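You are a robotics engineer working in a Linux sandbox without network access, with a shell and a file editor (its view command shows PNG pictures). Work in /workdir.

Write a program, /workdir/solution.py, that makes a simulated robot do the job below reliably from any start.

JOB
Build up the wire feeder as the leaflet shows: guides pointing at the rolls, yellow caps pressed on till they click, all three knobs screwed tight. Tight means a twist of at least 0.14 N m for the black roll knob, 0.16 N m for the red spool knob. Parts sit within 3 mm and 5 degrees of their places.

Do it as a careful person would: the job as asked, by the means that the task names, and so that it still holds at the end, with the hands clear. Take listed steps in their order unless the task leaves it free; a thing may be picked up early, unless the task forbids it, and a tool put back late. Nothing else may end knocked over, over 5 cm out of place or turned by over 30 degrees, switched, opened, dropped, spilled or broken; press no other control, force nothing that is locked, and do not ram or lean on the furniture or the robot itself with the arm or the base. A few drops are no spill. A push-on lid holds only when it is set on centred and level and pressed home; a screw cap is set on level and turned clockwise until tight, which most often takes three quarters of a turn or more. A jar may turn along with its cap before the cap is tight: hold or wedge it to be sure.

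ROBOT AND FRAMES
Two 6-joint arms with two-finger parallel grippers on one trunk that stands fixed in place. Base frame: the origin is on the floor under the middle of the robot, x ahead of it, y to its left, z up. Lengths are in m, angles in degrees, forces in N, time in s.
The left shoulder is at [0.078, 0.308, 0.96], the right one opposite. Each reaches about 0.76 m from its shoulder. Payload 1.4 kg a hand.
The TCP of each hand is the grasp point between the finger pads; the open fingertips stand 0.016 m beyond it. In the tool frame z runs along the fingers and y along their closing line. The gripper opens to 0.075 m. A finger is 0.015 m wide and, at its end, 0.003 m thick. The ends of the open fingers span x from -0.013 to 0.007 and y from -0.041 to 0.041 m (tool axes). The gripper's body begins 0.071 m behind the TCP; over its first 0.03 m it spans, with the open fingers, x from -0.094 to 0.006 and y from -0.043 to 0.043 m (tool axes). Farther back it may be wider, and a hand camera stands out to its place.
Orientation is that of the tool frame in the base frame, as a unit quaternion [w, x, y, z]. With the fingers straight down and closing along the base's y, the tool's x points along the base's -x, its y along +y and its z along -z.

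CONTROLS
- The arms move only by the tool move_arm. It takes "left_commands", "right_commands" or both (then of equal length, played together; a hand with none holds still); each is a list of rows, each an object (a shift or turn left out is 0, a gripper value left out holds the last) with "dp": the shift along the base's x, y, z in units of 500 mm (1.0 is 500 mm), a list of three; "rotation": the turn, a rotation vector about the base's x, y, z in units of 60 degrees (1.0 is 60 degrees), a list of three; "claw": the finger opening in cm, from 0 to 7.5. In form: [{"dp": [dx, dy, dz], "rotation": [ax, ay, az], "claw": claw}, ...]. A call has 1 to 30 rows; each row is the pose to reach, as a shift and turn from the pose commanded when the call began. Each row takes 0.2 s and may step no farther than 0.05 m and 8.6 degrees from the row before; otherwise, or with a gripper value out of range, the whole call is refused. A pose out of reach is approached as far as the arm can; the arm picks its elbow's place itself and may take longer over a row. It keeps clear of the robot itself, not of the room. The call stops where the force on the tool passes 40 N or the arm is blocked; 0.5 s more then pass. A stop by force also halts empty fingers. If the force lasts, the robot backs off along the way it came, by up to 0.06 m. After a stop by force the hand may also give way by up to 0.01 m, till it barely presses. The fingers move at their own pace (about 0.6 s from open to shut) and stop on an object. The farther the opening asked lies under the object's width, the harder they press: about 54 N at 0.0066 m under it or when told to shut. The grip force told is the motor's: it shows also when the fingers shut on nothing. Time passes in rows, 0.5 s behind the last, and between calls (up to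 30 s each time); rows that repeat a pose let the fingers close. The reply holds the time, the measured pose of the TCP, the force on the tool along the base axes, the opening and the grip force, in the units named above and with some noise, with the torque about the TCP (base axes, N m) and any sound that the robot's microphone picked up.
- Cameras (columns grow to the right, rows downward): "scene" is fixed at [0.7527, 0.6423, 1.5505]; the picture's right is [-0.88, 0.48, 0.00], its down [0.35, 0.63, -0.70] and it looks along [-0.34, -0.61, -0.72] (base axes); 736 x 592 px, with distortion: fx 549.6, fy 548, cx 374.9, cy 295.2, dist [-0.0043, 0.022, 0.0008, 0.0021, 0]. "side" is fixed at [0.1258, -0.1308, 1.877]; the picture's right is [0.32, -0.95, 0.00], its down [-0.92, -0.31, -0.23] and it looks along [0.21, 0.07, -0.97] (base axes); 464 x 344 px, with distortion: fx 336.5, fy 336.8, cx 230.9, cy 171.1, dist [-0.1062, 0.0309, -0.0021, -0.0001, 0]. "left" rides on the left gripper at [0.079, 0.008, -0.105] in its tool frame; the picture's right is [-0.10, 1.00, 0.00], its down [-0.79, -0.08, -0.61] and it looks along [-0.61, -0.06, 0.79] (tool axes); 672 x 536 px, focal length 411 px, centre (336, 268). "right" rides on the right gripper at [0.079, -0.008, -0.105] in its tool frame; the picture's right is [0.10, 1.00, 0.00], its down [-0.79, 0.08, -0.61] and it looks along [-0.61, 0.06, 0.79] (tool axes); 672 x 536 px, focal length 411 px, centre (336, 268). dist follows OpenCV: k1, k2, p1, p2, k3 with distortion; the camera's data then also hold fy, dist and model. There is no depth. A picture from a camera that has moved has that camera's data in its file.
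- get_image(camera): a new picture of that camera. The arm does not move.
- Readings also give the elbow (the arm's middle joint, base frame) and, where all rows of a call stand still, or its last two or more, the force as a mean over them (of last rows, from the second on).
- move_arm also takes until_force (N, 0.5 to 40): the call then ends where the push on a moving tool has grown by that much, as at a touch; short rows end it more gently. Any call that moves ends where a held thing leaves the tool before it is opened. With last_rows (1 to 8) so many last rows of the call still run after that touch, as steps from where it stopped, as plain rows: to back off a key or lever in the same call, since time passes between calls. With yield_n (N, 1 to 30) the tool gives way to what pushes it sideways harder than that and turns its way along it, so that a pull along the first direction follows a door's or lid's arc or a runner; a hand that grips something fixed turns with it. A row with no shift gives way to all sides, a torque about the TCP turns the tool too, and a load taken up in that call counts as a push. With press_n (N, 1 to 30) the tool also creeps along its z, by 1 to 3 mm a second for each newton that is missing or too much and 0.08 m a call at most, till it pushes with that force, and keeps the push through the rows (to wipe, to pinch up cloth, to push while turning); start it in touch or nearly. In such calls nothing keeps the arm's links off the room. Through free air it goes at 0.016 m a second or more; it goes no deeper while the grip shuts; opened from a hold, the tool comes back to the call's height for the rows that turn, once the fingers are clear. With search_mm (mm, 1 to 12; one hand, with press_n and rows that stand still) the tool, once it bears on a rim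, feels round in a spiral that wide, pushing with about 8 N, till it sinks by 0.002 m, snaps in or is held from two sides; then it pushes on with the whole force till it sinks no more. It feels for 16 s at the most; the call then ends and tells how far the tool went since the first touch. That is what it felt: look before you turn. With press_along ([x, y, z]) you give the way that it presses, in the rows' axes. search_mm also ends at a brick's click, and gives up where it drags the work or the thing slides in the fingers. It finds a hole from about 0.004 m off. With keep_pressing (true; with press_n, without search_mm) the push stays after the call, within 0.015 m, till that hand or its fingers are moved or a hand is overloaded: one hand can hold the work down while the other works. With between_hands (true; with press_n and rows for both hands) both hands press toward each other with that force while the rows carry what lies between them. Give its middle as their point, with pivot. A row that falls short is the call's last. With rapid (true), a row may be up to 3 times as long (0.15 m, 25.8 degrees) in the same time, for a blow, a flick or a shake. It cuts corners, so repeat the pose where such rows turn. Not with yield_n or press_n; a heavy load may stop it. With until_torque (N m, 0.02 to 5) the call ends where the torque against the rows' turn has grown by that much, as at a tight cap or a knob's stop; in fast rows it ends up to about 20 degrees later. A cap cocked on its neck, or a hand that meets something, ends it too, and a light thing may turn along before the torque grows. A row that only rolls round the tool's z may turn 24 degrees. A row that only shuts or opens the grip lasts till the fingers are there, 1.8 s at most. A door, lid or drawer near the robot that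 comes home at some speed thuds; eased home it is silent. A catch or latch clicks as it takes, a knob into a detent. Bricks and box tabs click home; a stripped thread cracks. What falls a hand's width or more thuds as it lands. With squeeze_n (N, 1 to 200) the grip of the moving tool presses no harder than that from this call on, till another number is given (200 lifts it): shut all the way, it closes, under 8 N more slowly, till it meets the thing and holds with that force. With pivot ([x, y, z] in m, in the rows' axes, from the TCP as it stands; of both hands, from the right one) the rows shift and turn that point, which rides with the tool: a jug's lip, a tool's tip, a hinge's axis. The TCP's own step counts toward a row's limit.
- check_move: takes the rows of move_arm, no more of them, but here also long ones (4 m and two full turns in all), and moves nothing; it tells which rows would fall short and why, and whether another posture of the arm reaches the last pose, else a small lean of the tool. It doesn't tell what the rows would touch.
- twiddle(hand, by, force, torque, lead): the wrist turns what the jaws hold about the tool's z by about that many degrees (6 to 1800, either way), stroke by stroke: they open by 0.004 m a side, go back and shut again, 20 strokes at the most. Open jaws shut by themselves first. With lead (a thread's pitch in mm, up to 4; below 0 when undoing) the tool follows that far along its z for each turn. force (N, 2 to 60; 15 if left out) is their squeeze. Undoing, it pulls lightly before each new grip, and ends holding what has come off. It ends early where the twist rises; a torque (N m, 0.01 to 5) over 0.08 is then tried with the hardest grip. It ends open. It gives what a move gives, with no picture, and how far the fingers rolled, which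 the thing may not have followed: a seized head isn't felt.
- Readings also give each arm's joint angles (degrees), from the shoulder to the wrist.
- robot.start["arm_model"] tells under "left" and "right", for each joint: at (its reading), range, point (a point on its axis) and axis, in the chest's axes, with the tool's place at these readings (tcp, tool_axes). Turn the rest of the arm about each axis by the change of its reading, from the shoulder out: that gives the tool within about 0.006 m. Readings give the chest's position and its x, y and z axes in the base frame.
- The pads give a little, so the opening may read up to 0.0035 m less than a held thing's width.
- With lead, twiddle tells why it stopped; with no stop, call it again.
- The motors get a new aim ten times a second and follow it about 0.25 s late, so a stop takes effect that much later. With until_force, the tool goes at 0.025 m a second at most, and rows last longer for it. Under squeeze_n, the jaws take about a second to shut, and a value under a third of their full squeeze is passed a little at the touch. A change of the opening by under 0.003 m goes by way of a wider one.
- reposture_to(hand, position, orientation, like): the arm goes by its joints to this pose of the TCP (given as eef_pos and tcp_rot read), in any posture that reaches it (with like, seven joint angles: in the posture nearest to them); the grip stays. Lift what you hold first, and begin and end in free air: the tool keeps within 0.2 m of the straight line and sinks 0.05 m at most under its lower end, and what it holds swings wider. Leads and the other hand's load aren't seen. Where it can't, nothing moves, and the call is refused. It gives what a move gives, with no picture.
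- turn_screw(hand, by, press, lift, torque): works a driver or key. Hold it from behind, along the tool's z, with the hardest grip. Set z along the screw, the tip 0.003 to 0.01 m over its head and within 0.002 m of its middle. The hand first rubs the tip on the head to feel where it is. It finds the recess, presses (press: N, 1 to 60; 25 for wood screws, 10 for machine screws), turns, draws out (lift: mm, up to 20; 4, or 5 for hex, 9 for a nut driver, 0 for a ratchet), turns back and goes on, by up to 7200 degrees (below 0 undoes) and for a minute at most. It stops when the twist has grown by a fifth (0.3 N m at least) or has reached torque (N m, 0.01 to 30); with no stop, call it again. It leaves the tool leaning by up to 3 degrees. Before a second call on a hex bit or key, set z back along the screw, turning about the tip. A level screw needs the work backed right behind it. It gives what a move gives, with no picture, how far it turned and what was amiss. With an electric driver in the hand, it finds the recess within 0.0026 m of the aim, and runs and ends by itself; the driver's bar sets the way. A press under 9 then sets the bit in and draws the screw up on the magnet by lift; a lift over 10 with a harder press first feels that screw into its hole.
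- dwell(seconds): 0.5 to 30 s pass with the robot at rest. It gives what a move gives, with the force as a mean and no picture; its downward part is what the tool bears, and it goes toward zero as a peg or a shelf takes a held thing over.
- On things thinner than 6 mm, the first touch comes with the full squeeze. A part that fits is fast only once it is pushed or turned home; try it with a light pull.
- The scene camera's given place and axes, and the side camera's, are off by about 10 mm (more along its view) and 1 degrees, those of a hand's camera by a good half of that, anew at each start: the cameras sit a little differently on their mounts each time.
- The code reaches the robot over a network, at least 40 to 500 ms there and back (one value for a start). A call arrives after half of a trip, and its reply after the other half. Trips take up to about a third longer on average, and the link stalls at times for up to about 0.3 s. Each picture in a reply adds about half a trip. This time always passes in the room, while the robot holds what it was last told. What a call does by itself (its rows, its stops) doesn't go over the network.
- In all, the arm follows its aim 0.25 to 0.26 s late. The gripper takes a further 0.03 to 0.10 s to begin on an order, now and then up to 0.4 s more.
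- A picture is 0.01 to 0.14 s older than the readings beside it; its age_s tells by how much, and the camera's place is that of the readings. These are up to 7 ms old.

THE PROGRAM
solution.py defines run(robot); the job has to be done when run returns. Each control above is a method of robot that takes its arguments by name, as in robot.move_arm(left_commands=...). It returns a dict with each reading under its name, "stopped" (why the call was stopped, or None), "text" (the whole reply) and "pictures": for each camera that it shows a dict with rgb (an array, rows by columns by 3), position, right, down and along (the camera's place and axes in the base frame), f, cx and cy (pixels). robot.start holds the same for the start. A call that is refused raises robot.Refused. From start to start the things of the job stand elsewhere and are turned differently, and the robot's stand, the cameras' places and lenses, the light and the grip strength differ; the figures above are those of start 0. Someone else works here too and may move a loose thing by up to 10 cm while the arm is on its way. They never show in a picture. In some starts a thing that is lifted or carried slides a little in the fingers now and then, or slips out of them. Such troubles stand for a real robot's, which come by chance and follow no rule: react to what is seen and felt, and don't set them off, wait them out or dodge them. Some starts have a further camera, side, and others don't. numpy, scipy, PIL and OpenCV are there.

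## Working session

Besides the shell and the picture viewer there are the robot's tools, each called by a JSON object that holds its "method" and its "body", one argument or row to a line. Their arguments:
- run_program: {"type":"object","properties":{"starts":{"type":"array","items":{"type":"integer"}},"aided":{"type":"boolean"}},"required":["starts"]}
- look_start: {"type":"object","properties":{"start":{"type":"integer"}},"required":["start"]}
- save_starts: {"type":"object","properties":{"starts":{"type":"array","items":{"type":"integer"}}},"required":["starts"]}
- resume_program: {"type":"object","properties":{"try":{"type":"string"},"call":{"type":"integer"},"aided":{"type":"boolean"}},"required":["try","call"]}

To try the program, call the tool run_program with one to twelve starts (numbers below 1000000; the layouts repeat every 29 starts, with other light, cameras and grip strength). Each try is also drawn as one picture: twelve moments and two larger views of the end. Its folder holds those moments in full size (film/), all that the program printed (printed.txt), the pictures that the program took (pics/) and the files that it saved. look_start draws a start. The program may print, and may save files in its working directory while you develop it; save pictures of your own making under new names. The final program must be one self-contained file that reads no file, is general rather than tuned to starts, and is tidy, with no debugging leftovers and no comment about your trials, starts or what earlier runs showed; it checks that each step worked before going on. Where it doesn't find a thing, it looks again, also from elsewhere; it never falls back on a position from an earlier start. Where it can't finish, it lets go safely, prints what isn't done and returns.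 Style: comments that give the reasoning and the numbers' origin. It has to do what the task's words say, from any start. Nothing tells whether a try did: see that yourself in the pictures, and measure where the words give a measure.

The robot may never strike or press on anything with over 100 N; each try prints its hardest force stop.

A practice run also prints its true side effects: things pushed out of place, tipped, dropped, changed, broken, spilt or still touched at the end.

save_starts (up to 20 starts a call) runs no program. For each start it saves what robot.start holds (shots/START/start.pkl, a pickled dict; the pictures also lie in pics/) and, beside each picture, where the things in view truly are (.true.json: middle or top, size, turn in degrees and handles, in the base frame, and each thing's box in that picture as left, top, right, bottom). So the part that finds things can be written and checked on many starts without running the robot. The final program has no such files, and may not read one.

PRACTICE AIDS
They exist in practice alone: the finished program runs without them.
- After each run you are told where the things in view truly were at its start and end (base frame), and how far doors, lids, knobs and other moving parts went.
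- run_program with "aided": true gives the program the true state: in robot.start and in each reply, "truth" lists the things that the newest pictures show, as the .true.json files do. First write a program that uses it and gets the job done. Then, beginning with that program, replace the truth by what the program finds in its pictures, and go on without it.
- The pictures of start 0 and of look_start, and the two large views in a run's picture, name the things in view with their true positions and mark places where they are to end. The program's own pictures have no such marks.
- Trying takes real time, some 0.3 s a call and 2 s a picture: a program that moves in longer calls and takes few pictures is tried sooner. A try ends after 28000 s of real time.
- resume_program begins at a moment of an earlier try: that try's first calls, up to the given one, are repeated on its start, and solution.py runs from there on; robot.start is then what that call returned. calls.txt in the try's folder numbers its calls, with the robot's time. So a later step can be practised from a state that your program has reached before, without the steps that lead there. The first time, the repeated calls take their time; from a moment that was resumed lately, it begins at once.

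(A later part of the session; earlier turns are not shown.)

```bash
cd /workdir; ls; ls src dev runs; wc -l src/* dev/*.py; cat src/p1_geometry.py src/p2_shapes.py
```

```text
dev
pics
runs
shots
solution.py
src
start0
v
dev:
X0.pkl
ba0.pkl
ba0.py
ba1.pkl
ba1.py
ba2.pkl
ba2.py
build.py
e1.py
e2.py
e_common.py
edge0.py
fing.py
fing2.py
geo.py
harness.py
k2.pkl
kfit.py
kfit2.py
kfit3.py
kin0.py
logs.py
mont.py
parts0.py
parts1.pkl
parts1.py
plates.pkl
plot.py
rl.py
sol.py
t.py
truth.py

runs:
003_start1
004_start0
005_start0
005_start29
006_start0
007_start58
008_start58
009_start58
010_start58
011_start0
012_start0
013_start0
013_start1
013_start12
013_start4

src:
p1_geometry.py
p2_shapes.py
p3_models.py
p4_vision.py
p5_arm.py
   134 src/p1_geometry.py
   101 src/p2_shapes.py
    80 src/p3_models.py
   131 src/p4_vision.py
   229 src/p5_arm.py
    33 dev/ba0.py
    17 dev/ba1.py
    26 dev/ba2.py
     6 dev/build.py
    21 dev/e1.py
    28 dev/e2.py
    83 dev/e_common.py
   128 dev/edge0.py
    40 dev/fing.py
    40 dev/fing2.py
    13 dev/geo.py
    34 dev/harness.py
    29 dev/kfit.py
    60 dev/kfit2.py
    40 dev/kfit3.py
    77 dev/kin0.py
     7 dev/logs.py
    14 dev/mont.py
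    11 dev/parts0.py
    53 dev/parts1.py
    11 dev/plot.py
    33 dev/rl.py
   675 dev/sol.py
    28 dev/t.py
    10 dev/truth.py
  2192 total
import itertools

import cv2
import numpy as np
from scipy.spatial.transform import Rotation

MM = 0.001
DEG = np.pi / 180
SIDES = ("left", "right")


# ---------------------------------------------------------------- rigid motions

def rx(a):
    c, s = np.cos(a), np.sin(a)
    return np.array([[1, 0, 0], [0, c, -s], [0, s, c]])


def ry(a):
    c, s = np.cos(a), np.sin(a)
    return np.array([[c, 0, s], [0, 1, 0], [-s, 0, c]])


def rz(a):
    c, s = np.cos(a), np.sin(a)
    return np.array([[c, -s, 0], [s, c, 0], [0, 0, 1]])


def pose(R=np.eye(3), p=(0, 0, 0)):
    T = np.eye(4)
    T[:3, :3], T[:3, 3] = R, p
    return T


def shift(x=0.0, y=0.0, z=0.0):
    return pose(p=(x, y, z))


def inv(T):
    return pose(T[:3, :3].T, -T[:3, :3].T @ T[:3, 3])


def apply(T, points):
    return np.asarray(points) @ T[:3, :3].T + T[:3, 3]


def rotvec(R):
    return Rotation.from_matrix(R).as_rotvec()


def twist(x):
    """Pose from six numbers: a shift and a rotation vector."""
    return pose(cv2.Rodrigues(np.array(x[3:], float))[0], x[:3])


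def untwist(T):
    return np.r_[T[:3, 3], rotvec(T[:3, :3])]


def adjoint(T):
    """Carries a small twist from frame T into T's parent frame."""
    R = T[:3, :3]
    return np.block([[R, np.cross(T[:3, 3], R.T).T], [np.zeros((3, 3)), R]])


def norm(v):
    return np.linalg.norm(v, axis=-1)


def unit(v):
    return v / np.maximum(norm(v), 1e-12)[..., None]


def wrap(a, period=2 * np.pi):
    return (a + period / 2) % period - period / 2


def yaw_of(T):
    return np.arctan2(T[1, 0], T[0, 0])


def tilt_of(T):
    return np.arccos(np.clip(T[2, 2], -1, 1))


# ------------------------------------------------------------------- kinematics
# Lengths and axes are those of robot.start["arm_model"], whose third joint is
# locked. Joints here: swing, shoulder, elbow, wrist pitch, wrist yaw, roll.
# The limits are the model's ranges less 2 degrees.

BASE = {"left": np.array([0.06, 0.3, 0.96]), "right": np.array([0.06, -0.3, 0.96])}
LINKS = np.array([[0.02, 0, 0], [0, 0, 0.264], [0.245, 0, 0.06],
                  [0, 0, -0.074], [0, 0, 0], [-0.044, 0, -0.1663]])
AXES = (2, 1, 1, 1, 0, 2)
LOWER = np.array([-140, -88, -88, -178, -88, -118]) * DEG
UPPER = np.array([140, 118, 85, -2, 88, 118]) * DEG
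FINGERS_DOWN = np.diag([-1.0, 1, -1])


def chain(side, q):
    """Tool pose, and a point on and the direction of each joint's axis."""
    R, p, points, axes = np.eye(3), BASE[side], [], []
    for angle, axis, link in zip(q, AXES, LINKS):
        points.append(p)
        axes.append(R[:, axis])
        R = R @ (rx, ry, rz)[axis](angle)
        p = p + R @ link
    return pose(R @ FINGERS_DOWN, p), np.array(points), np.array(axes)


def fk(side, q):
    return chain(side, q)[0]


def jacobian(side, q):
    T, points, axes = chain(side, q)
    return np.vstack([np.cross(axes, T[:3, 3] - points).T, axes.T])


def ik(side, T):
    """Elbow-up joints nearest to a tool pose, and how much reach is left to spare."""
    R = T[:3, :3] @ FINGERS_DOWN
    wrist = T[:3, 3] - R @ LINKS[5] - BASE[side]
    swing = np.arctan2(wrist[1], wrist[0])
    M = rz(-swing) @ R
    pitch = np.arctan2(M[0, 2], M[2, 2])
    x, _, z = rz(-swing) @ wrist - ry(pitch) @ LINKS[3] - LINKS[0]
    d, a, b = np.hypot(x, z), norm(LINKS[1]), norm(LINKS[2])
    spare, d = a + b - d, np.clip(d, 0.05, a + b - 1e-6)
    shoulder = np.arctan2(x, z) - np.arccos((a * a + d * d - b * b) / (2 * a * d))
    elbow = (np.pi - np.arccos((a * a + b * b - d * d) / (2 * a * b))
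             - np.arctan2(LINKS[2, 0], LINKS[2, 2]))
    return np.array([swing, shoulder, elbow, pitch - shoulder - elbow,
                     np.arcsin(-M[1, 2]), np.arctan2(M[1, 0], M[1, 1])]), spare


# ----------------------------------------------------------------------- shapes

def ring(r, z, x=0, y=0, n=32):
    """Polygon whose mean radius is r."""
    a = np.arange(n) * 2 * np.pi / n
    r *= 1 + (np.pi / n) ** 2 / 3
    return np.c_[x + r * np.cos(a), y + r * np.sin(a), np.full(n, z)]


def rect(x0, x1, y0, y1, z):
    return np.array([[x0, y0, z], [x1, y0, z], [x1, y1, z], [x0, y1, z]], float)


def toothed(n, root, tip, root_half, tip_half, z):
    tooth = np.array([[root, -root_half, z], [tip, -tip_half, z],
                      [tip, tip_half, z], [root, root_half, z]])
    return np.vstack([tooth @ rz(k * 2 * np.pi / n).T for k in range(n)])


class Shape:
    """Convex solids (given in mm) with points sampled along their edges."""

    def __init__(self, spacing=1.0):
        self.spacing, self.rows, self.solids = spacing, [], []

    def _edge(self, a, b, normal1, normal2, sharp, owner, spacing=None):
        n = max(1, round(norm(b - a) / (spacing or self.spacing)))
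        points = a + (np.arange(n)[:, None] + 0.5) / n * (b - a)
        rest = np.r_[unit(b - a), normal1, normal2, sharp, owner]
        self.rows.append(np.c_[points * MM, np.tile(rest, (n, 1))])

    def solid(self, low, high, edges=True, creases=True, foot=True):
        """Solid between two polygons. Without creases only its outline shows."""
        n, owner = len(low), len(self.solids)
        low2, high2 = np.roll(low, -1, 0), np.roll(high, -1, 0)
        walls = unit(np.cross(low2 - low + high2 - high, high - low))
        up = unit(np.cross(high[1] - high[0], high[2] - high[1]))
        normals, corners = np.vstack([walls, up, -up]), np.vstack([low, high]) * MM
        self.solids.append((normals, (corners @ normals.T).max(0), corners))
        for i in range(n if edges else 0):
            self._edge(high[i], high2[i], walls[i], up, creases, owner)
            self._edge(low[i], high[i], walls[i], walls[i - 1], creases and n < 9, owner)
            if foot:
                self._edge(low[i], low2[i], walls[i], -up, creases, owner)
        return self

    def cylinder(self, r, z0, z1, x=0, y=0, n=32, **how):
        return self.solid(ring(r, z0, x, y, n), ring(r, z1, x, y, n), **how)

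    def box(self, x0, x1, y0, y1, z0, z1, **how):
        return self.solid(rect(x0, x1, y0, y1, z0), rect(x0, x1, y0, y1, z1), **how)

    def nose(self, r0, r1, x0, x1, z):
        """A cone or cylinder that lies along x."""
        R = ry(np.sign(x1 - x0) * np.pi / 2)
        return self.solid(ring(r0, 0, n=16) @ R.T + (x0, 0, z), ring(r1, 0, n=16) @ R.T + (x1, 0, z))

    def line(self, points, normal=(0, 0, 1), spacing=None):
        """An edge on a face, seen from the side to which `normal` points."""
            self._edge(a, b, normal, normal, True, -1, spacing)
        return self

    def loop(self, points, **how):
        return self.line(np.vstack([points, points[:1]]), **how)

    def done(self):
        rows = np.vstack(self.rows or [np.zeros((0, 14))])
        self.points, self.along = rows[:, :3], rows[:, 3:6]
        self.normal1, self.normal2 = rows[:, 6:9], rows[:, 9:12]
        self.sharp, self.owner = rows[:, 12] > 0, rows[:, 13]
        return self

    def hides(self, eye, points, grow, owner=-1):
        """Which of the points lie behind one of the solids, grown by `grow`."""
        hidden = np.zeros(len(points), bool)
        distance, rays = norm(points - eye), unit(points - eye)
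        for k, (normals, offsets, corners) in enumerate(self.solids):
            middle = corners.mean(0)
            radius = norm(corners - middle).max() + 2 * abs(grow)
            near = norm(middle - eye) ** 2 - (rays @ (middle - eye)) ** 2 < radius ** 2
            i = np.flatnonzero(near & ~hidden & (owner != k))
            if len(i):
                slope = rays[i] @ normals.T + 1e-12
                t = (offsets + grow - normals @ eye) / slope
                enter, leave = np.where(slope < 0, t, 0).max(1), np.where(slope > 0, t, 9).min(1)
                hidden[i] = enter < np.minimum(leave, distance[i] - 0.2 * MM)
        return hidden

    def visible(self, eye):
        """Indices of the edge points that show from `eye`: outlines and creases."""
        sight = eye - self.points
        front1, front2 = (sight * self.normal1).sum(1) > 0, (sight * self.normal2).sum(1) > 0
        i = np.flatnonzero((front1 != front2) | (front1 & self.sharp))
        return i[~self.hides(eye, self.points[i], -0.05 * MM, self.owner[i])]

    def distance(self, points):
        """Lower bound on each point's distance from the shape; negative inside."""
        return np.min([(points @ normals.T - offsets).max(-1) for normals, offsets, _ in self.solids], 0)
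```

```bash
cd /workdir; cat src/p3_models.py src/p4_vision.py
```

```text
# ------------------------------------------------------- the feeder and its parts
# Sizes are in mm, measured by fitting these shapes to close-up pictures.
# Plate frame: origin in the middle of its top, x along the wire from the spool
# to the outlet, y from the pinion towards the pressure arms.
# Part frames: origin at the foot of the part, on the axis on which it is fitted.

PLATE_HEIGHT = 40 * MM
SOCKETS = ((-23, -11.15), (55, -11.15), (133, -11.15))
SHAFT = (55, -44.5)
STUDS = ((19, -26.7), (91, -26.7))
ARM_SEATS = ((19, 22.3), (91, 22.3))
LONG_PINS = tuple((x - 20, y) for x, y in ARM_SEATS)
SPINDLE = (-108, 21.4)


def plate_shape():
    s = Shape(1.5).box(-170, 170, -80, 80, -40, -0.5, edges=False)
    s.loop(rect(-168, 168, -78, 78, 0), spacing=4)
    for x, y in itertools.product((-160, 160), (-70, 70)):
        s.loop(ring(3.3, 0.3, x, y, 16))
    for x, y in SOCKETS:
        s.box(x - 10.1, x + 10.1, y - 10.1, y + 10.1, 0, 7, creases=False)
    s.box(SHAFT[0] - 3.75, SHAFT[0] + 3.75, SHAFT[1] - 3.75, SHAFT[1] + 3.75, 0, 15.4)
    posts = [(19.8, 0, 3, *SPINDLE, 64), (7.9, 3, 46.5, *SPINDLE, 32), (4.7, 46.5, 60.3, *SPINDLE, 24)]
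    for stud, (x, y) in zip(STUDS, ARM_SEATS):
        posts += [(3.9, 0, 30, *stud, 24), (3.9, 0, 33.3, x - 20, y, 24), (3.9, 0, 15.4, x + 20, y, 24)]
    for post in posts:
        s.cylinder(*post, creases=False)
    return s.done()


def finger_shape(opening):
    """The two fingers in the tool frame, with the outline that the hand's camera sees."""
    outline = np.array([(6.7, 20.6, -43.2), (6.5, 7.6, -11.4), (6.3, 2.7, 16.4),
                        (5.4, 0.05, 16.4), (-6.8, -0.3, 13.9), (-44.3, 1.7, -28.2)])
    s, half = Shape(), opening / MM / 2
    for sign in (-1, 1):
        points = (outline + (0, half, 0)) * (1, sign, 1)
        s.line(points if half > 20 else points[:4], normal=(1, 0, 0))
        sections = [rect(back, 6.5, *sorted((sign * half, sign * (half + thick))), z)
                    for back, thick, z in ((-82, 30, -71), (-30, 7.6, -11.4), (-6, 2.7, 16.4))]
        for low, high in zip(sections, sections[1:]):
            s.solid(low, high, edges=False)
    return s.done()


def guide_shape(*back):
    return Shape().box(-6.9, 6.9, -6.9, 6.9, 0, 32).nose(4.3, 1.1, 7, 19, 14).nose(*back, 14).done()


def arm_shape():
    s = Shape().box(-29, 29, -10, 10, 0, 24.4).box(-8, 8, -29.2, -10, 20.5, 24.4)
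    s.cylinder(11, 9.1, 18.3, 0, -22).loop(ring(3.85, 24.8, 0, -22))
    return s.loop(ring(4.35, 24.4, -20, 0)).loop(ring(4.35, 24.4, 20, 0)).done()


def spool_shape():
    s = Shape(1.5).cylinder(50, 0, 3, n=96).cylinder(44, 3, 42, n=48).cylinder(50, 42, 45, n=96)
    s.loop(ring(28.85, 45, n=64)).loop(ring(11.2, 45)).loop(ring(8.25, 45))
    for k, y in itertools.product(range(3), (-1.2, 1.2)):
        s.line(np.array([(12, y, 45), (28, y, 45)]) @ rz(k * 120 * DEG).T, spacing=0.7)
    return s.done()


def gear_shape(teeth, hub, height, hole):
    tip = teeth / 2 + 1         # module 1
    s = Shape().cylinder(tip - 0.5, 0, 7.9, edges=False).cylinder(hub, 8, height)
    return s.loop(toothed(teeth, tip - 2.2, tip, 1.1, 0.4, 8), spacing=2).loop(hole, spacing=0.5).done()


PLATE = plate_shape()
SHAPES = dict(
    white=guide_shape(5.4, 5.4, -7, -15), green=guide_shape(4.3, 1.1, -7, -19), brass=guide_shape(5.4, 5.4, -7, -15),
    pinion=gear_shape(34, 9, 20, rect(-4, 4, -4, 4, 20)), gear=gear_shape(42, 11, 19.5, ring(4.35, 19.5)),
    roll=Shape().cylinder(15, 0, 12).loop(ring(11.3, 12)).done(), arm=arm_shape(), spool=spool_shape(),
    knob=Shape().cylinder(13, 0, 22).done(),
    cap=Shape().cylinder(8, 0, 14).solid(ring(8, 14), ring(6.15, 17), foot=False).done(),
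    nut=Shape().cylinder(18, 0, 3).cylinder(16, 3, 19.9, edges=False).loop(ring(5.3, 20)).loop(toothed(8, 14.25, 18, 3.7, 2, 20)).done())


# ----------------------------------------------------------------------- vision
# `view` always is the pose of a shape in the frame of the camera.

class Picture:
    """An undistorted picture; T is the camera's pose in the base frame."""

    def __init__(self, data):
        self.rgb, self.f = np.ascontiguousarray(data["rgb"]), data["f"]
        # Pixel centres are at whole numbers here and at halves in the camera's data.
        self.centre = np.array([data["cx"], data["cy"]]) - 0.5
        self.size = np.array(self.rgb.shape[1::-1])
        if "dist" in data:
            given, square = (np.array([[self.f, 0, self.centre[0]], [0, fy, self.centre[1]], [0, 0, 1]])
                             for fy in (data["fy"], self.f))
            self.rgb = cv2.undistort(self.rgb, given, np.array(data["dist"]), None, square)
        axes = np.array([data["right"], data["down"], data["along"]]).T
        self.T = pose(Rotation.from_matrix(axes).as_matrix(), data["position"])
        self.smooth = cv2.GaussianBlur(self.rgb.astype(np.float32), (0, 0), 0.7)
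        self.gradient = [cv2.Scharr(self.smooth, -1, *order) / 32 for order in ((1, 0), (0, 1))]
        self.in_front = []      # (shape, view) of things that ride before the lens

    def pixels(self, points):
        return points[..., :2] / np.maximum(points[..., 2:], MM) * self.f + self.centre

    def inside(self, uv, border=3):
        return ((uv > border) & (uv < self.size - 1 - border)).all(-1)

    def rays(self, uv):
        xy = (np.asarray(uv) - self.centre) / self.f
        return np.concatenate([xy, np.ones_like(xy[..., :1])], -1)

    def on_level(self, uv, z):
        """Where the rays through these pixels meet the level plane at height z."""
        rays = self.rays(uv) @ self.T[:3, :3].T
        return self.T[:3, 3] + rays * (z - self.T[2, 3]) / np.minimum(rays[..., 2:], -0.01)

    def edges_across(self, uv, normals, reach):
        """Offsets and weights of the four clearest edges along each normal."""
        steps = np.arange(-reach, reach + 1.0)
        grid = (uv[:, None] + steps[:, None] * normals[:, None]).astype(np.float32)
        gx, gy = (cv2.remap(g, grid, None, cv2.INTER_CUBIC) for g in self.gradient)
        nx, ny = normals[:, 0, None, None], normals[:, 1, None, None]
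        across, along = norm(gx * nx + gy * ny), norm(gy * nx - gx * ny)
        a, b, c = across[:, :-2], across[:, 1:-1], across[:, 2:]
        # An edge counts only as far as it runs the way of the model's edge.
        strength = np.where((b > a) & (b >= c), np.maximum(b - 1.5 * along[:, 1:-1], 0), 0)
        offset = steps[1:-1] + 0.5 * (a - c) / np.minimum(a - 2 * b + c, -1e-6)
        best = np.argsort(-strength, 1)[:, :4]
        strength, offset = (np.take_along_axis(v, best, 1) for v in (strength, offset))
        # Three grey levels a pixel is just clear of the cameras' grain.
        weight = strength ** 2 / (strength ** 2 + 9) * np.sqrt(strength / (strength[:, :1] + 1e-6))
        return np.clip(offset, -reach, reach), weight


def edge_points(pic, shape, view, blockers=()):
    """Indices, pixels and normals of the shape's edge points that show in the picture."""
    i = shape.visible(inv(view)[:3, 3])
    points = apply(view, shape.points[i])
    i = i[(points[:, 2] > 0.03) & pic.inside(pic.pixels(points))]
    for other, other_view in [*pic.in_front, *blockers]:
        back = inv(other_view)
        i = i[~other.hides(back[:3, 3], apply(back @ view, shape.points[i]), 0.7 * MM)]
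    points = apply(view, shape.points[i])
    uv = pic.pixels(points)
    along = unit(pic.pixels(points + shape.along[i] @ view[:3, :3].T * 1e-4) - uv)
    return i, uv, np.c_[-along[:, 1], along[:, 0]]


class Fit:
    """Pulls a shape's edges onto those in the picture, from coarse to fine.

    `spread` is the uncertainty of the guess (shift and turn in the shape's frame),
    `blurs` the capture ranges in pixels. Gives view, its information matrix, and
    score: the share of the edge points that found an edge.
    """

    def __init__(self, pic, shape, guess, spread, blurs=(3, 1.5, 0.8), blockers=()):
        self.view, self.information, self.score, self.count = guess, np.zeros((6, 6)), 0.0, 0
        prior = np.diag(1 / np.square(spread))
        for blur in blurs:
            i, uv, normals = edge_points(pic, shape, self.view, blockers)
            if len(i) < 12:
                return
            offsets, weights = pic.edges_across(uv, normals, int(2.5 * blur + 3))
            for _ in range(5):
                points = apply(self.view, shape.points[i])
                misses = offsets - ((pic.pixels(points) - uv) * normals).sum(1)[:, None]
                votes = weights * np.exp(-0.5 * (misses / blur) ** 2)
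                total = votes.sum(1)
                miss, found = (votes * misses).sum(1) / (total + 1e-9), total / (total + 0.25)
                pull = np.c_[normals, -(normals * points[:, :2]).sum(1) / points[:, 2]]
                pull = pull * pic.f / points[:, 2:] @ self.view[:3, :3]
                J = np.c_[pull, np.cross(shape.points[i], pull)]
                weighted = J.T * found / (1.5 * blur) ** 2
                step = np.linalg.solve(weighted @ J + prior,
                                       weighted @ miss - prior @ untwist(inv(guess) @ self.view))
                self.view = self.view @ twist(step)
        self.information, self.score, self.count = weighted @ J, found.mean() / 0.8, len(i)


def spread(across, up, tilt, turn):
    """Uncertainty of a pose, given in mm and degrees."""
    return np.array([across * MM, across * MM, up * MM, tilt * DEG, tilt * DEG, turn * DEG])


def find_plate(pic, z):
    """Finds the plate by its three black sockets in a row and the black spool seat.

    z, the height of its top, need only be roughly right: the scale is fitted too.
    """
    grey = np.log(pic.smooth.mean(2) + 10)
    size = int(0.045 * pic.f / (pic.T[2, 3] - z)) | 1
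    darkness = cv2.GaussianBlur(cv2.morphologyEx(grey, cv2.MORPH_BLACKHAT, np.ones((size, size))), (0, 0), size / 10)
    peaks = (darkness == cv2.dilate(darkness, np.ones((size // 2, size // 2)))) & (darkness > 0.35)
    spots = pic.on_level(np.argwhere(peaks)[:, ::-1], z)
    dark = np.array([(*xy, 4) for xy in (*SOCKETS, SPINDLE)]) * MM
    bare = np.array([(x, y, 0) for x in (-145, -60, -35, 125, 150) for y in (-45, 55)]) * MM
    guesses = []
    for a, b in itertools.permutations(spots[norm(spots[:, :2]) < 0.9], 2):
        scale = norm(dark[2] - dark[0]) / norm(b - a)
        if 0.75 < scale < 1.3:
            middle = pic.T[:3, 3] + scale * ((a + b) / 2 - pic.T[:3, 3])
            view = inv(pic.T) @ pose(rz(np.arctan2(*(b - a)[1::-1])), middle) @ shift(*-dark[1])
            uv = pic.pixels(apply(view, np.vstack([dark, bare])))
            u, v = np.clip(np.round(uv), 0, pic.size - 1).astype(int).T
            guesses.append((np.sort(darkness[v, u][:4])[:2].mean() - darkness[v, u][4:].mean(), view))
    guesses.sort(key=lambda guess: -guess[0])
    fits = [Fit(pic, PLATE, view, spread(10, 15, 3, 3), (6, 4, 3, 2, 1.2, 0.8)) for _, view in guesses[:4]]
    return max(fits, key=lambda fit: fit.score, default=None)
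```

```bash
cd /workdir; cat src/p5_arm.py; cat dev/harness.py dev/build.py dev/rl.py dev/truth.py
```

```text
# ------------------------------------------------------------------ calibration

class Calibration:
    """The plate's pose and each arm's errors, fitted to all views of the plate.

    The readings come from the motors. The true arm differs by a small fixed twist
    before each joint and at the tool (above all about the wrist's axes), and by
    backlash, which trails the way each motor is pulling.
    """

    UNMODELLED = spread(0.4, 0.4, 0.08, 0.08)

    def __init__(self):
        twists = np.tile(spread(1, 1, 0.15, 0.15), (7, 1))
        twists[0] = spread(4, 3, 0.5, 0.5)
        twists[range(6), np.add(AXES, 3)] = np.array([1, 1, 1, 3, 3, 3]) * DEG
        self.expected = np.r_[np.zeros(4), np.tile(np.r_[np.zeros(42), np.full(6, -0.1 * DEG)], 2)]
        self.spread = np.r_[np.ones(4), np.tile(np.r_[twists.ravel(), np.full(6, 0.06 * DEG)], 2)]
        self.x, self.views = self.expected.copy(), []
        self.of = {"left": slice(4, 52), "right": slice(52, 100)}
        self.unpack()

    def unpack(self):
        self.plate = pose(rz(self.x[3]), self.x[:3])
        self.twists = {side: [twist(x) for x in self.x[i][:42].reshape(7, 6)] for side, i in self.of.items()}
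        self.backlash = {side: self.x[i][42:] for side, i in self.of.items()}

    def frames(self, side, q):
        """The true frame before each joint, and last the tool's."""
        T, frames = shift(*BASE[side]), []
        for angle, axis, link, error in zip(q, AXES, LINKS, self.twists[side]):
            frames.append(T @ error)
            R = (rx, ry, rz)[axis](angle)
            T = frames[-1] @ pose(R, R @ link)
        return frames + [T @ pose(FINGERS_DOWN) @ self.twists[side][6]]

    def add(self, side, q, pull, plate_in_tool, information):
        A = adjoint(plate_in_tool)
        covariance = A @ np.linalg.inv(information + np.eye(6)) @ A.T + np.diag(self.UNMODELLED ** 2)
        self.views.append((side, q, pull, plate_in_tool, np.linalg.inv(covariance)))
        for sweep in range(4):
            H = np.diag(self.spread ** -2)
            g = H @ (np.r_[self.x[:4], self.expected[4:]] - self.x)
            for side, q, pull, seen, weight in self.views:
                frames = self.frames(side, q + self.backlash[side] * pull)
                miss = untwist(inv(frames[-1]) @ self.plate @ inv(seen))
                by_twist = np.hstack([adjoint(inv(frames[-1]) @ frame) for frame in frames])
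                J = np.zeros((6, len(self.x)))
                J[:, :4] = -adjoint(seen @ pose(rz(-self.x[3])))[:, [0, 1, 2, 5]]
                J[:, self.of[side]] = np.c_[by_twist, by_twist[:, 6 * np.arange(6) + AXES + 3] * pull]
                if sweep > 1:       # views that disagree with the rest count less
                    weight = weight / (1 + miss @ weight @ miss / 30)
                H += J.T @ weight @ J
                g += J.T @ weight @ miss
            self.x += np.linalg.solve(H, g)
            self.unpack()


# -------------------------------------------------------------------------- arm

OPEN = 75 * MM


def eased(steps):
    """Shares of a way, slowing at the end: an abrupt stop would overshoot."""
    shares = np.cumsum([1] * int(steps) + [0.6, 0.3, 0.1])
    return shares / shares[-1]


class Arm:
    """One arm, steered joint by joint so that friction can be allowed for.

    q is what the motors read and command what they were last told. A joint moves
    only once its command leads it by `lag`, which is learnt as the arm goes.
    """

    def __init__(self, robot, side, calibration):
        self.robot, self.side, self.calibration = robot, side, calibration
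        self.friction = np.array([0.45, 1.7, 0.8, 0.8, 0.8, 0.95]) * DEG
        self.read(robot.start)
        self.command, self.claw = self.q, self.opening
        # The camera's place in the readings, as the task gives it but to more digits.
        y = 1 if side == "left" else -1
        axes = np.array([(-0.0974 * y, 0.9952, 0), (-0.7871, -0.077 * y, -0.612), (-0.609, -0.0596 * y, 0.7909)]).T
        self.nominal_mount = pose(Rotation.from_matrix(axes).as_matrix(),
                                  (0.0792, 0.0077 * y, -0.1037 if side == "left" else -0.1054))
        self.mount = self.nominal_mount
        self.correction = np.eye(4)

    def read(self, reply):
        w, x, y, z = reply[self.side + "_tcp_rot"]
        T = pose(Rotation.from_quat([x, y, z, w]).as_matrix(), reply[self.side + "_eef_pos"])
        q = np.delete(reply[self.side + "_joint angles"], 2) - (0, 0, 90, 90, 90, 0)
        q = q * DEG * ((-1, 1, 1, 1, 1, 1) if self.side == "left" else (1, 1, 1, 1, -1, -1))
        # The angles are rounded to 0.1 degree, the position to 0.1 mm: use both.
        model, weight = fk(self.side, q), 1 / np.r_[[1e-4] * 3, [1.5e-3] * 3, [5e-4] * 6]
        miss = np.r_[T[:3, 3] - model[:3, 3], rotvec(T[:3, :3] @ model[:3, :3].T), np.zeros(6)]
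        rows = np.vstack([jacobian(self.side, q), np.eye(6)]) * weight[:, None]
        self.q = q + np.linalg.lstsq(rows, miss * weight, rcond=None)[0]
        self.opening, self.reply = reply[self.side + "_gripper_width"], reply

    @property
    def pull(self):
        return np.tanh((self.command - self.q) / (0.3 * DEG))

    def tool_at(self, q):
        return self.correction @ self.calibration.frames(self.side, q)[-1]

    @property
    def joints(self):
        """The readings less the backlash."""
        return self.q + self.calibration.backlash[self.side] * self.pull

    @property
    def tool(self):
        """Where the tool truly is."""
        return self.tool_at(self.joints)

    def solve(self, T, slack=3 * MM, margin=0.0):
        """The joints at which the tool truly is at T; None if out of reach."""
        aim = T
        for _ in range(3):
            q, _ = ik(self.side, aim)
            aim = T @ inv(self.tool_at(q)) @ fk(self.side, q)
        q, spare = ik(self.side, aim)
        return q if spare > slack and (q > LOWER + margin).all() and (q < UPPER - margin).all() else None

    def send(self, commands, claw=None, **options):
        """Plays joint commands as rows, split where a step would be too long."""
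        self.claw = self.claw if claw is None else float(np.clip(claw, 0, OPEN))
        steps, todo = [self.command], list(commands)
        while todo:
            step = untwist(inv(fk(self.side, steps[-1])) @ fk(self.side, todo[0]))
            if norm(step[:3]) > 0.049 or norm(step[3:]) > 8.4 * DEG:
                todo.insert(0, (steps[-1] + todo[0]) / 2)
            else:
                steps.append(todo.pop(0))
        for first in range(1, len(steps), 30):
            start, batch = fk(self.side, self.command), steps[first:first + 30]
            rows = [dict(dp=((T[:3, 3] - start[:3, 3]) / 0.5).tolist(), claw=self.claw * 100,
                         rotation=(rotvec(T[:3, :3] @ start[:3, :3].T) / (60 * DEG)).tolist())
                    for T in (fk(self.side, q) for q in batch)]
            self.read(self.robot.move_arm(**{self.side + "_commands": rows}, **options))
            self.command = batch[-1]
            if self.reply["stopped"]:
                return False
        return True

    def reset_command(self, q):
        """Sets the command outright; rows only ever shift it."""
        T = fk(self.side, q)
        x, y, z, w = Rotation.from_matrix(T[:3, :3]).as_quat()
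        self.read(self.robot.reposture_to(hand=self.side, position=T[:3, 3].tolist(), orientation=[w, x, y, z]))
        self.command = q

    def follow(self, path, claw=None, rest=0, **options):
        """Moves the joints along a path, each command leading by the joint's friction."""
        last, commands = self.joints, []
        lead = np.clip(self.command - last, -0.6 * self.friction, 0.6 * self.friction)
        for q in path:
            lead = np.where(np.abs(q - last) > 0.02 * DEG, np.sign(q - last) * self.friction, lead)
            commands += [q + lead] if commands else [last + lead, q + lead]
            last = q
        return self.send(commands + commands[-1:] * rest, claw, **options)

    def go(self, T, step=0.02, claw=None, rest=0):
        """Moves the tool along a straight line."""
        start = self.tool
        way = untwist(inv(start) @ T)
        path = [self.solve(start @ twist(way * s)) for s in eased(max(norm(way[:3]), 0.25 * norm(way[3:])) / step)]
        self.follow([q for q in path if q is not None], claw, rest)

    def swing(self, q, claw=None, rest=0):
        start = self.joints
        self.follow([start + s * (q - start) for s in eased(np.abs(q - start).max() / (7 * DEG))], claw, rest)

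    def grip(self, claw, **options):
        self.send([self.command], claw, **options)

    def look(self):
        """A picture from this hand's camera, with the camera's true pose."""
        pic = Picture(self.robot.get_image(camera=self.side)["pictures"][self.side])
        pic.T = self.tool @ self.mount
        pic.in_front = [(finger_shape(self.opening), inv(self.mount))]
        return pic

    def find_fingers(self, pic):
        """How the camera sits on the hand, from the outline of the open fingers."""
        fingers, pic.in_front = finger_shape(self.opening), []
        guesses = [inv(self.mount)] + [shift(x * MM, y * MM, z * MM) @ inv(self.nominal_mount)
                                       for x, y, z in itertools.product((-5, 0, 5), (-5, 5), (-8, 8))]
        fits = [Fit(pic, fingers, guess, spread(6, 6, 0.15, 0.15), (10, 6, 4, 2)) for guess in guesses]
        best = max(fits, key=lambda fit: fit.score)
        return Fit(pic, fingers, best.view, spread(4, 4, 0.5, 0.5), (2, 1.5, 1, 0.7))

    def sight_plate(self, pic, blockers=()):
        """Adds a view of the plate to the calibration; False if it is not seen."""
        guess = inv(pic.T) @ self.calibration.plate
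        fit = Fit(pic, PLATE, guess, spread(5, 5, 1, 1), (6, 3, 1.5, 0.8), blockers)
        if fit.score < 0.7:
            fit = find_plate(pic, self.calibration.plate[2, 3])
        if fit is None or fit.score < 0.6:
            return False
        fit = Fit(pic, PLATE, fit.view, spread(5, 5, 2, 2), (2, 1.2, 0.8, 0.7), blockers)
        self.calibration.add(self.side, self.q, self.pull, self.mount @ fit.view, fit.information)
        return fit

    def calibrate(self):
        """Looks at the plate from postures that differ as much as the arm allows."""
        target = apply(self.calibration.plate, (0.02, 0, 0))
        bearing = np.arctan2(*(target - BASE[self.side])[1::-1])
        postures = []
        for turn, pitch, lean, distance in itertools.product((-70, -35, 0, 35, 70), (-25, -5, 15), (-20, 0, 20), (0.26, 0.34)):
            R = rz(bearing + turn * DEG) @ ry(-pitch * DEG) @ rx(lean * DEG) @ FINGERS_DOWN
            # The fingers fill the lower half of the picture, so aim with the upper one.
            T = pose(R, target - R @ apply(self.mount, distance * unit(np.array([0, -0.2, 1]))))
            q = self.solve(T, 10 * MM, 10 * DEG)
            if q is not None and T[2, 3] > target[2] + 0.11 and apply(inv(self.calibration.plate), T[:3, 3])[1] < 0:
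                postures.append(q)
        chosen = [self.q]
        for _ in range(min(6, len(postures))):
            chosen.append(max(postures, key=lambda q: norm((np.array(chosen) - q) * (1, 1, 1, 1, 1, 0.6)).min()))
        seen = 0
        for q in sorted(chosen[1:], key=lambda q: q[5]):
            self.swing(q, rest=2)
            seen += bool(self.sight_plate(self.look()))
        return seen

import pickle as _pickle, time as _time, traceback as _tb
LOG=[]
np.set_printoptions(precision=2,suppress=True,linewidth=220)
def note(tag,**kw): LOG.append(dict(kind='note',tag=tag,**kw))
class Logged:
    def __init__(s,r):
        s._r=r;s.start=r.start;s.Refused=r.Refused;s.n=0;s.truth=r.start.get('truth');s._log('start',{},r.start)
    def _log(s,name,kw,o):
        d={k:v for k,v in o.items() if k!='pictures'};d['pictures']={c:{k:v for k,v in p.items() if k!='rgb'} for c,p in (o.get('pictures') or {}).items()}
        if not d['pictures']: d.pop('truth',None)
        LOG.append(dict(kind=name,kw=kw,o=d,n=s.n))
    def __getattr__(s,name):
        def f(**kw):
            s.n+=1
            try: o=getattr(s._r,name)(**kw)
            except s.Refused as e: LOG.append(dict(kind=name,kw=kw,refused=str(e),n=s.n));raise
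            s._log(name,kw,o);s.truth=o.get('truth');return o
        return f
_send=Arm.send
def _s(self,commands,claw=None,**o):
    r=_send(self,commands,claw,**o);note('sent',side=self.side,q=self.q,cmd=self.command,tool=self.tool);return r
Arm.send=_s
_look=Arm.look
def _l(self,*a,**k):
    p=_look(self,*a,**k);note('look',side=self.side,q=self.q,cmd=self.command,T=p.T,mount=self.mount,opening=self.opening,plate=self.calibration.plate);return p
Arm.look=_l
_run=run
def run(robot):
    t=_time.time();r=Logged(robot)
    try:_run(r)
    except Exception:print(_tb.format_exc()[-1500:])
    finally:
        _pickle.dump(LOG,open('log.pkl','wb'));print('calls',r.n,'real',round(_time.time()-t),'cpu',round(_time.process_time()))
import glob,sys
src=''.join(open(f).read() for f in sorted(glob.glob('/workdir/src/p*.py')))
open('/workdir/dev/sol.py','w').write(src)
if len(sys.argv)>1:
    extra=''.join('\n'+open(f).read() for f in sys.argv[1:] if f!='final')
    open('/workdir/solution.py','w').write(src+extra)
import pickle,glob,cv2,numpy as np,os
from sol import *
np.set_printoptions(precision=2,suppress=True,linewidth=220)
U=np.array([1e3]*3+[1/DEG]*3)
def rdir(n,start='*'): return glob.glob(f'/workdir/runs/{int(n):03d}_start{start}')[0]
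def load(n,start='*'):
    d=rdir(n,start);L=pickle.load(open(d+'/log.pkl','rb'))
    fs=sorted([f for f in glob.glob(d+'/pics/*.png') if not f.split('/')[-1].startswith('000_')],key=lambda f:int(f.split('/')[-1].split('_')[0]))
    P=[]
    for i,e in enumerate(L):
        if e['kind']=='get_image':
            e['file']=fs[len(P)];P.append(e);e['i']=i
            if L[i+1].get('tag')=='look': e.update({k:v for k,v in L[i+1].items() if k not in('kind','tag')})
            e['notes']=[]
            for x in L[i+2:]:
                if x['kind']!='note':break
                e['notes'].append(x)
    return L,P
def getpic(e):
    d=dict(list(e['o']['pictures'].values())[0]);d['rgb']=cv2.imread(e['file'])[:,:,::-1];p=Picture(d);p.T0=p.T
    if 'T' in e: p.T=e['T'];p.in_front=[(finger_shape(e['opening']),inv(e['mount']))]
    return p
def draw(pic,items,box=None,z=2,gamma=0.75):
    x0,y0,x1,y1=box or (0,0,pic.rgb.shape[1],pic.rgb.shape[0])
    im=cv2.warpAffine((255*(pic.rgb[:,:,::-1]/255.)**gamma).astype(np.uint8),np.array([[z,0,-x0*z],[0,z,-y0*z]],float),(int((x1-x0)*z),int((y1-y0)*z)),flags=cv2.INTER_CUBIC)
    for sh,T in items:
        for p in (edge_points(pic,sh,T)[1]-[x0,y0])*z: cv2.circle(im,tuple(np.round(p).astype(int).tolist()),1 if z>2.5 else 0,(255,0,255),-1)
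    return im
def crop(pic,sh,T,size=300,pad=6,items=None,text=None):
    uv=pic.pixels(apply(T,np.vstack([s[2] for s in sh.solids])));c=(uv.max(0)+uv.min(0))/2;r=np.ptp(uv,axis=0).max()/2+pad
    im=cv2.resize(draw(pic,[(sh,T)] if items is None else items,(c[0]-r,c[1]-r,c[0]+r,c[1]+r),size/(2*r)),(size,size))
    if text: cv2.putText(im,text,(3,14),0,.45,(0,255,255),1)
    return im
import json,glob,numpy as np,pickle
KIND={'white inlet guide':'white','green middle guide':'green','brass outlet guide':'brass','brass pinion':'pinion','grey drive gear':'gear','steel feed roll':'roll','red pressure arm':'arm','blue wire spool':'spool','black roll knob':'knob','yellow pivot cap':'cap','red spool knob':'nut'}
def things(i):
    out={}
    for f in glob.glob(f'/workdir/shots/{i}/pics/*.true.json'):
        for t in json.load(open(f))['things']: out[t['name'],tuple(t.get('centre',t.get('top',())))]=t
    return list(out.values())
def plate(i):
    D=pickle.load(open('/workdir/dev/plates.pkl','rb'));Ts=[D[i%29,c][1] for c in('scene','side','left','right') if D[i%29,c][0]>.5] or [np.array([[0,0,0,.5],[0,0,0,0]])]
    return np.r_[np.mean([T[:2,3] for T in Ts],0),.78],np.radians(-45 if i%29==10 else -90)
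```

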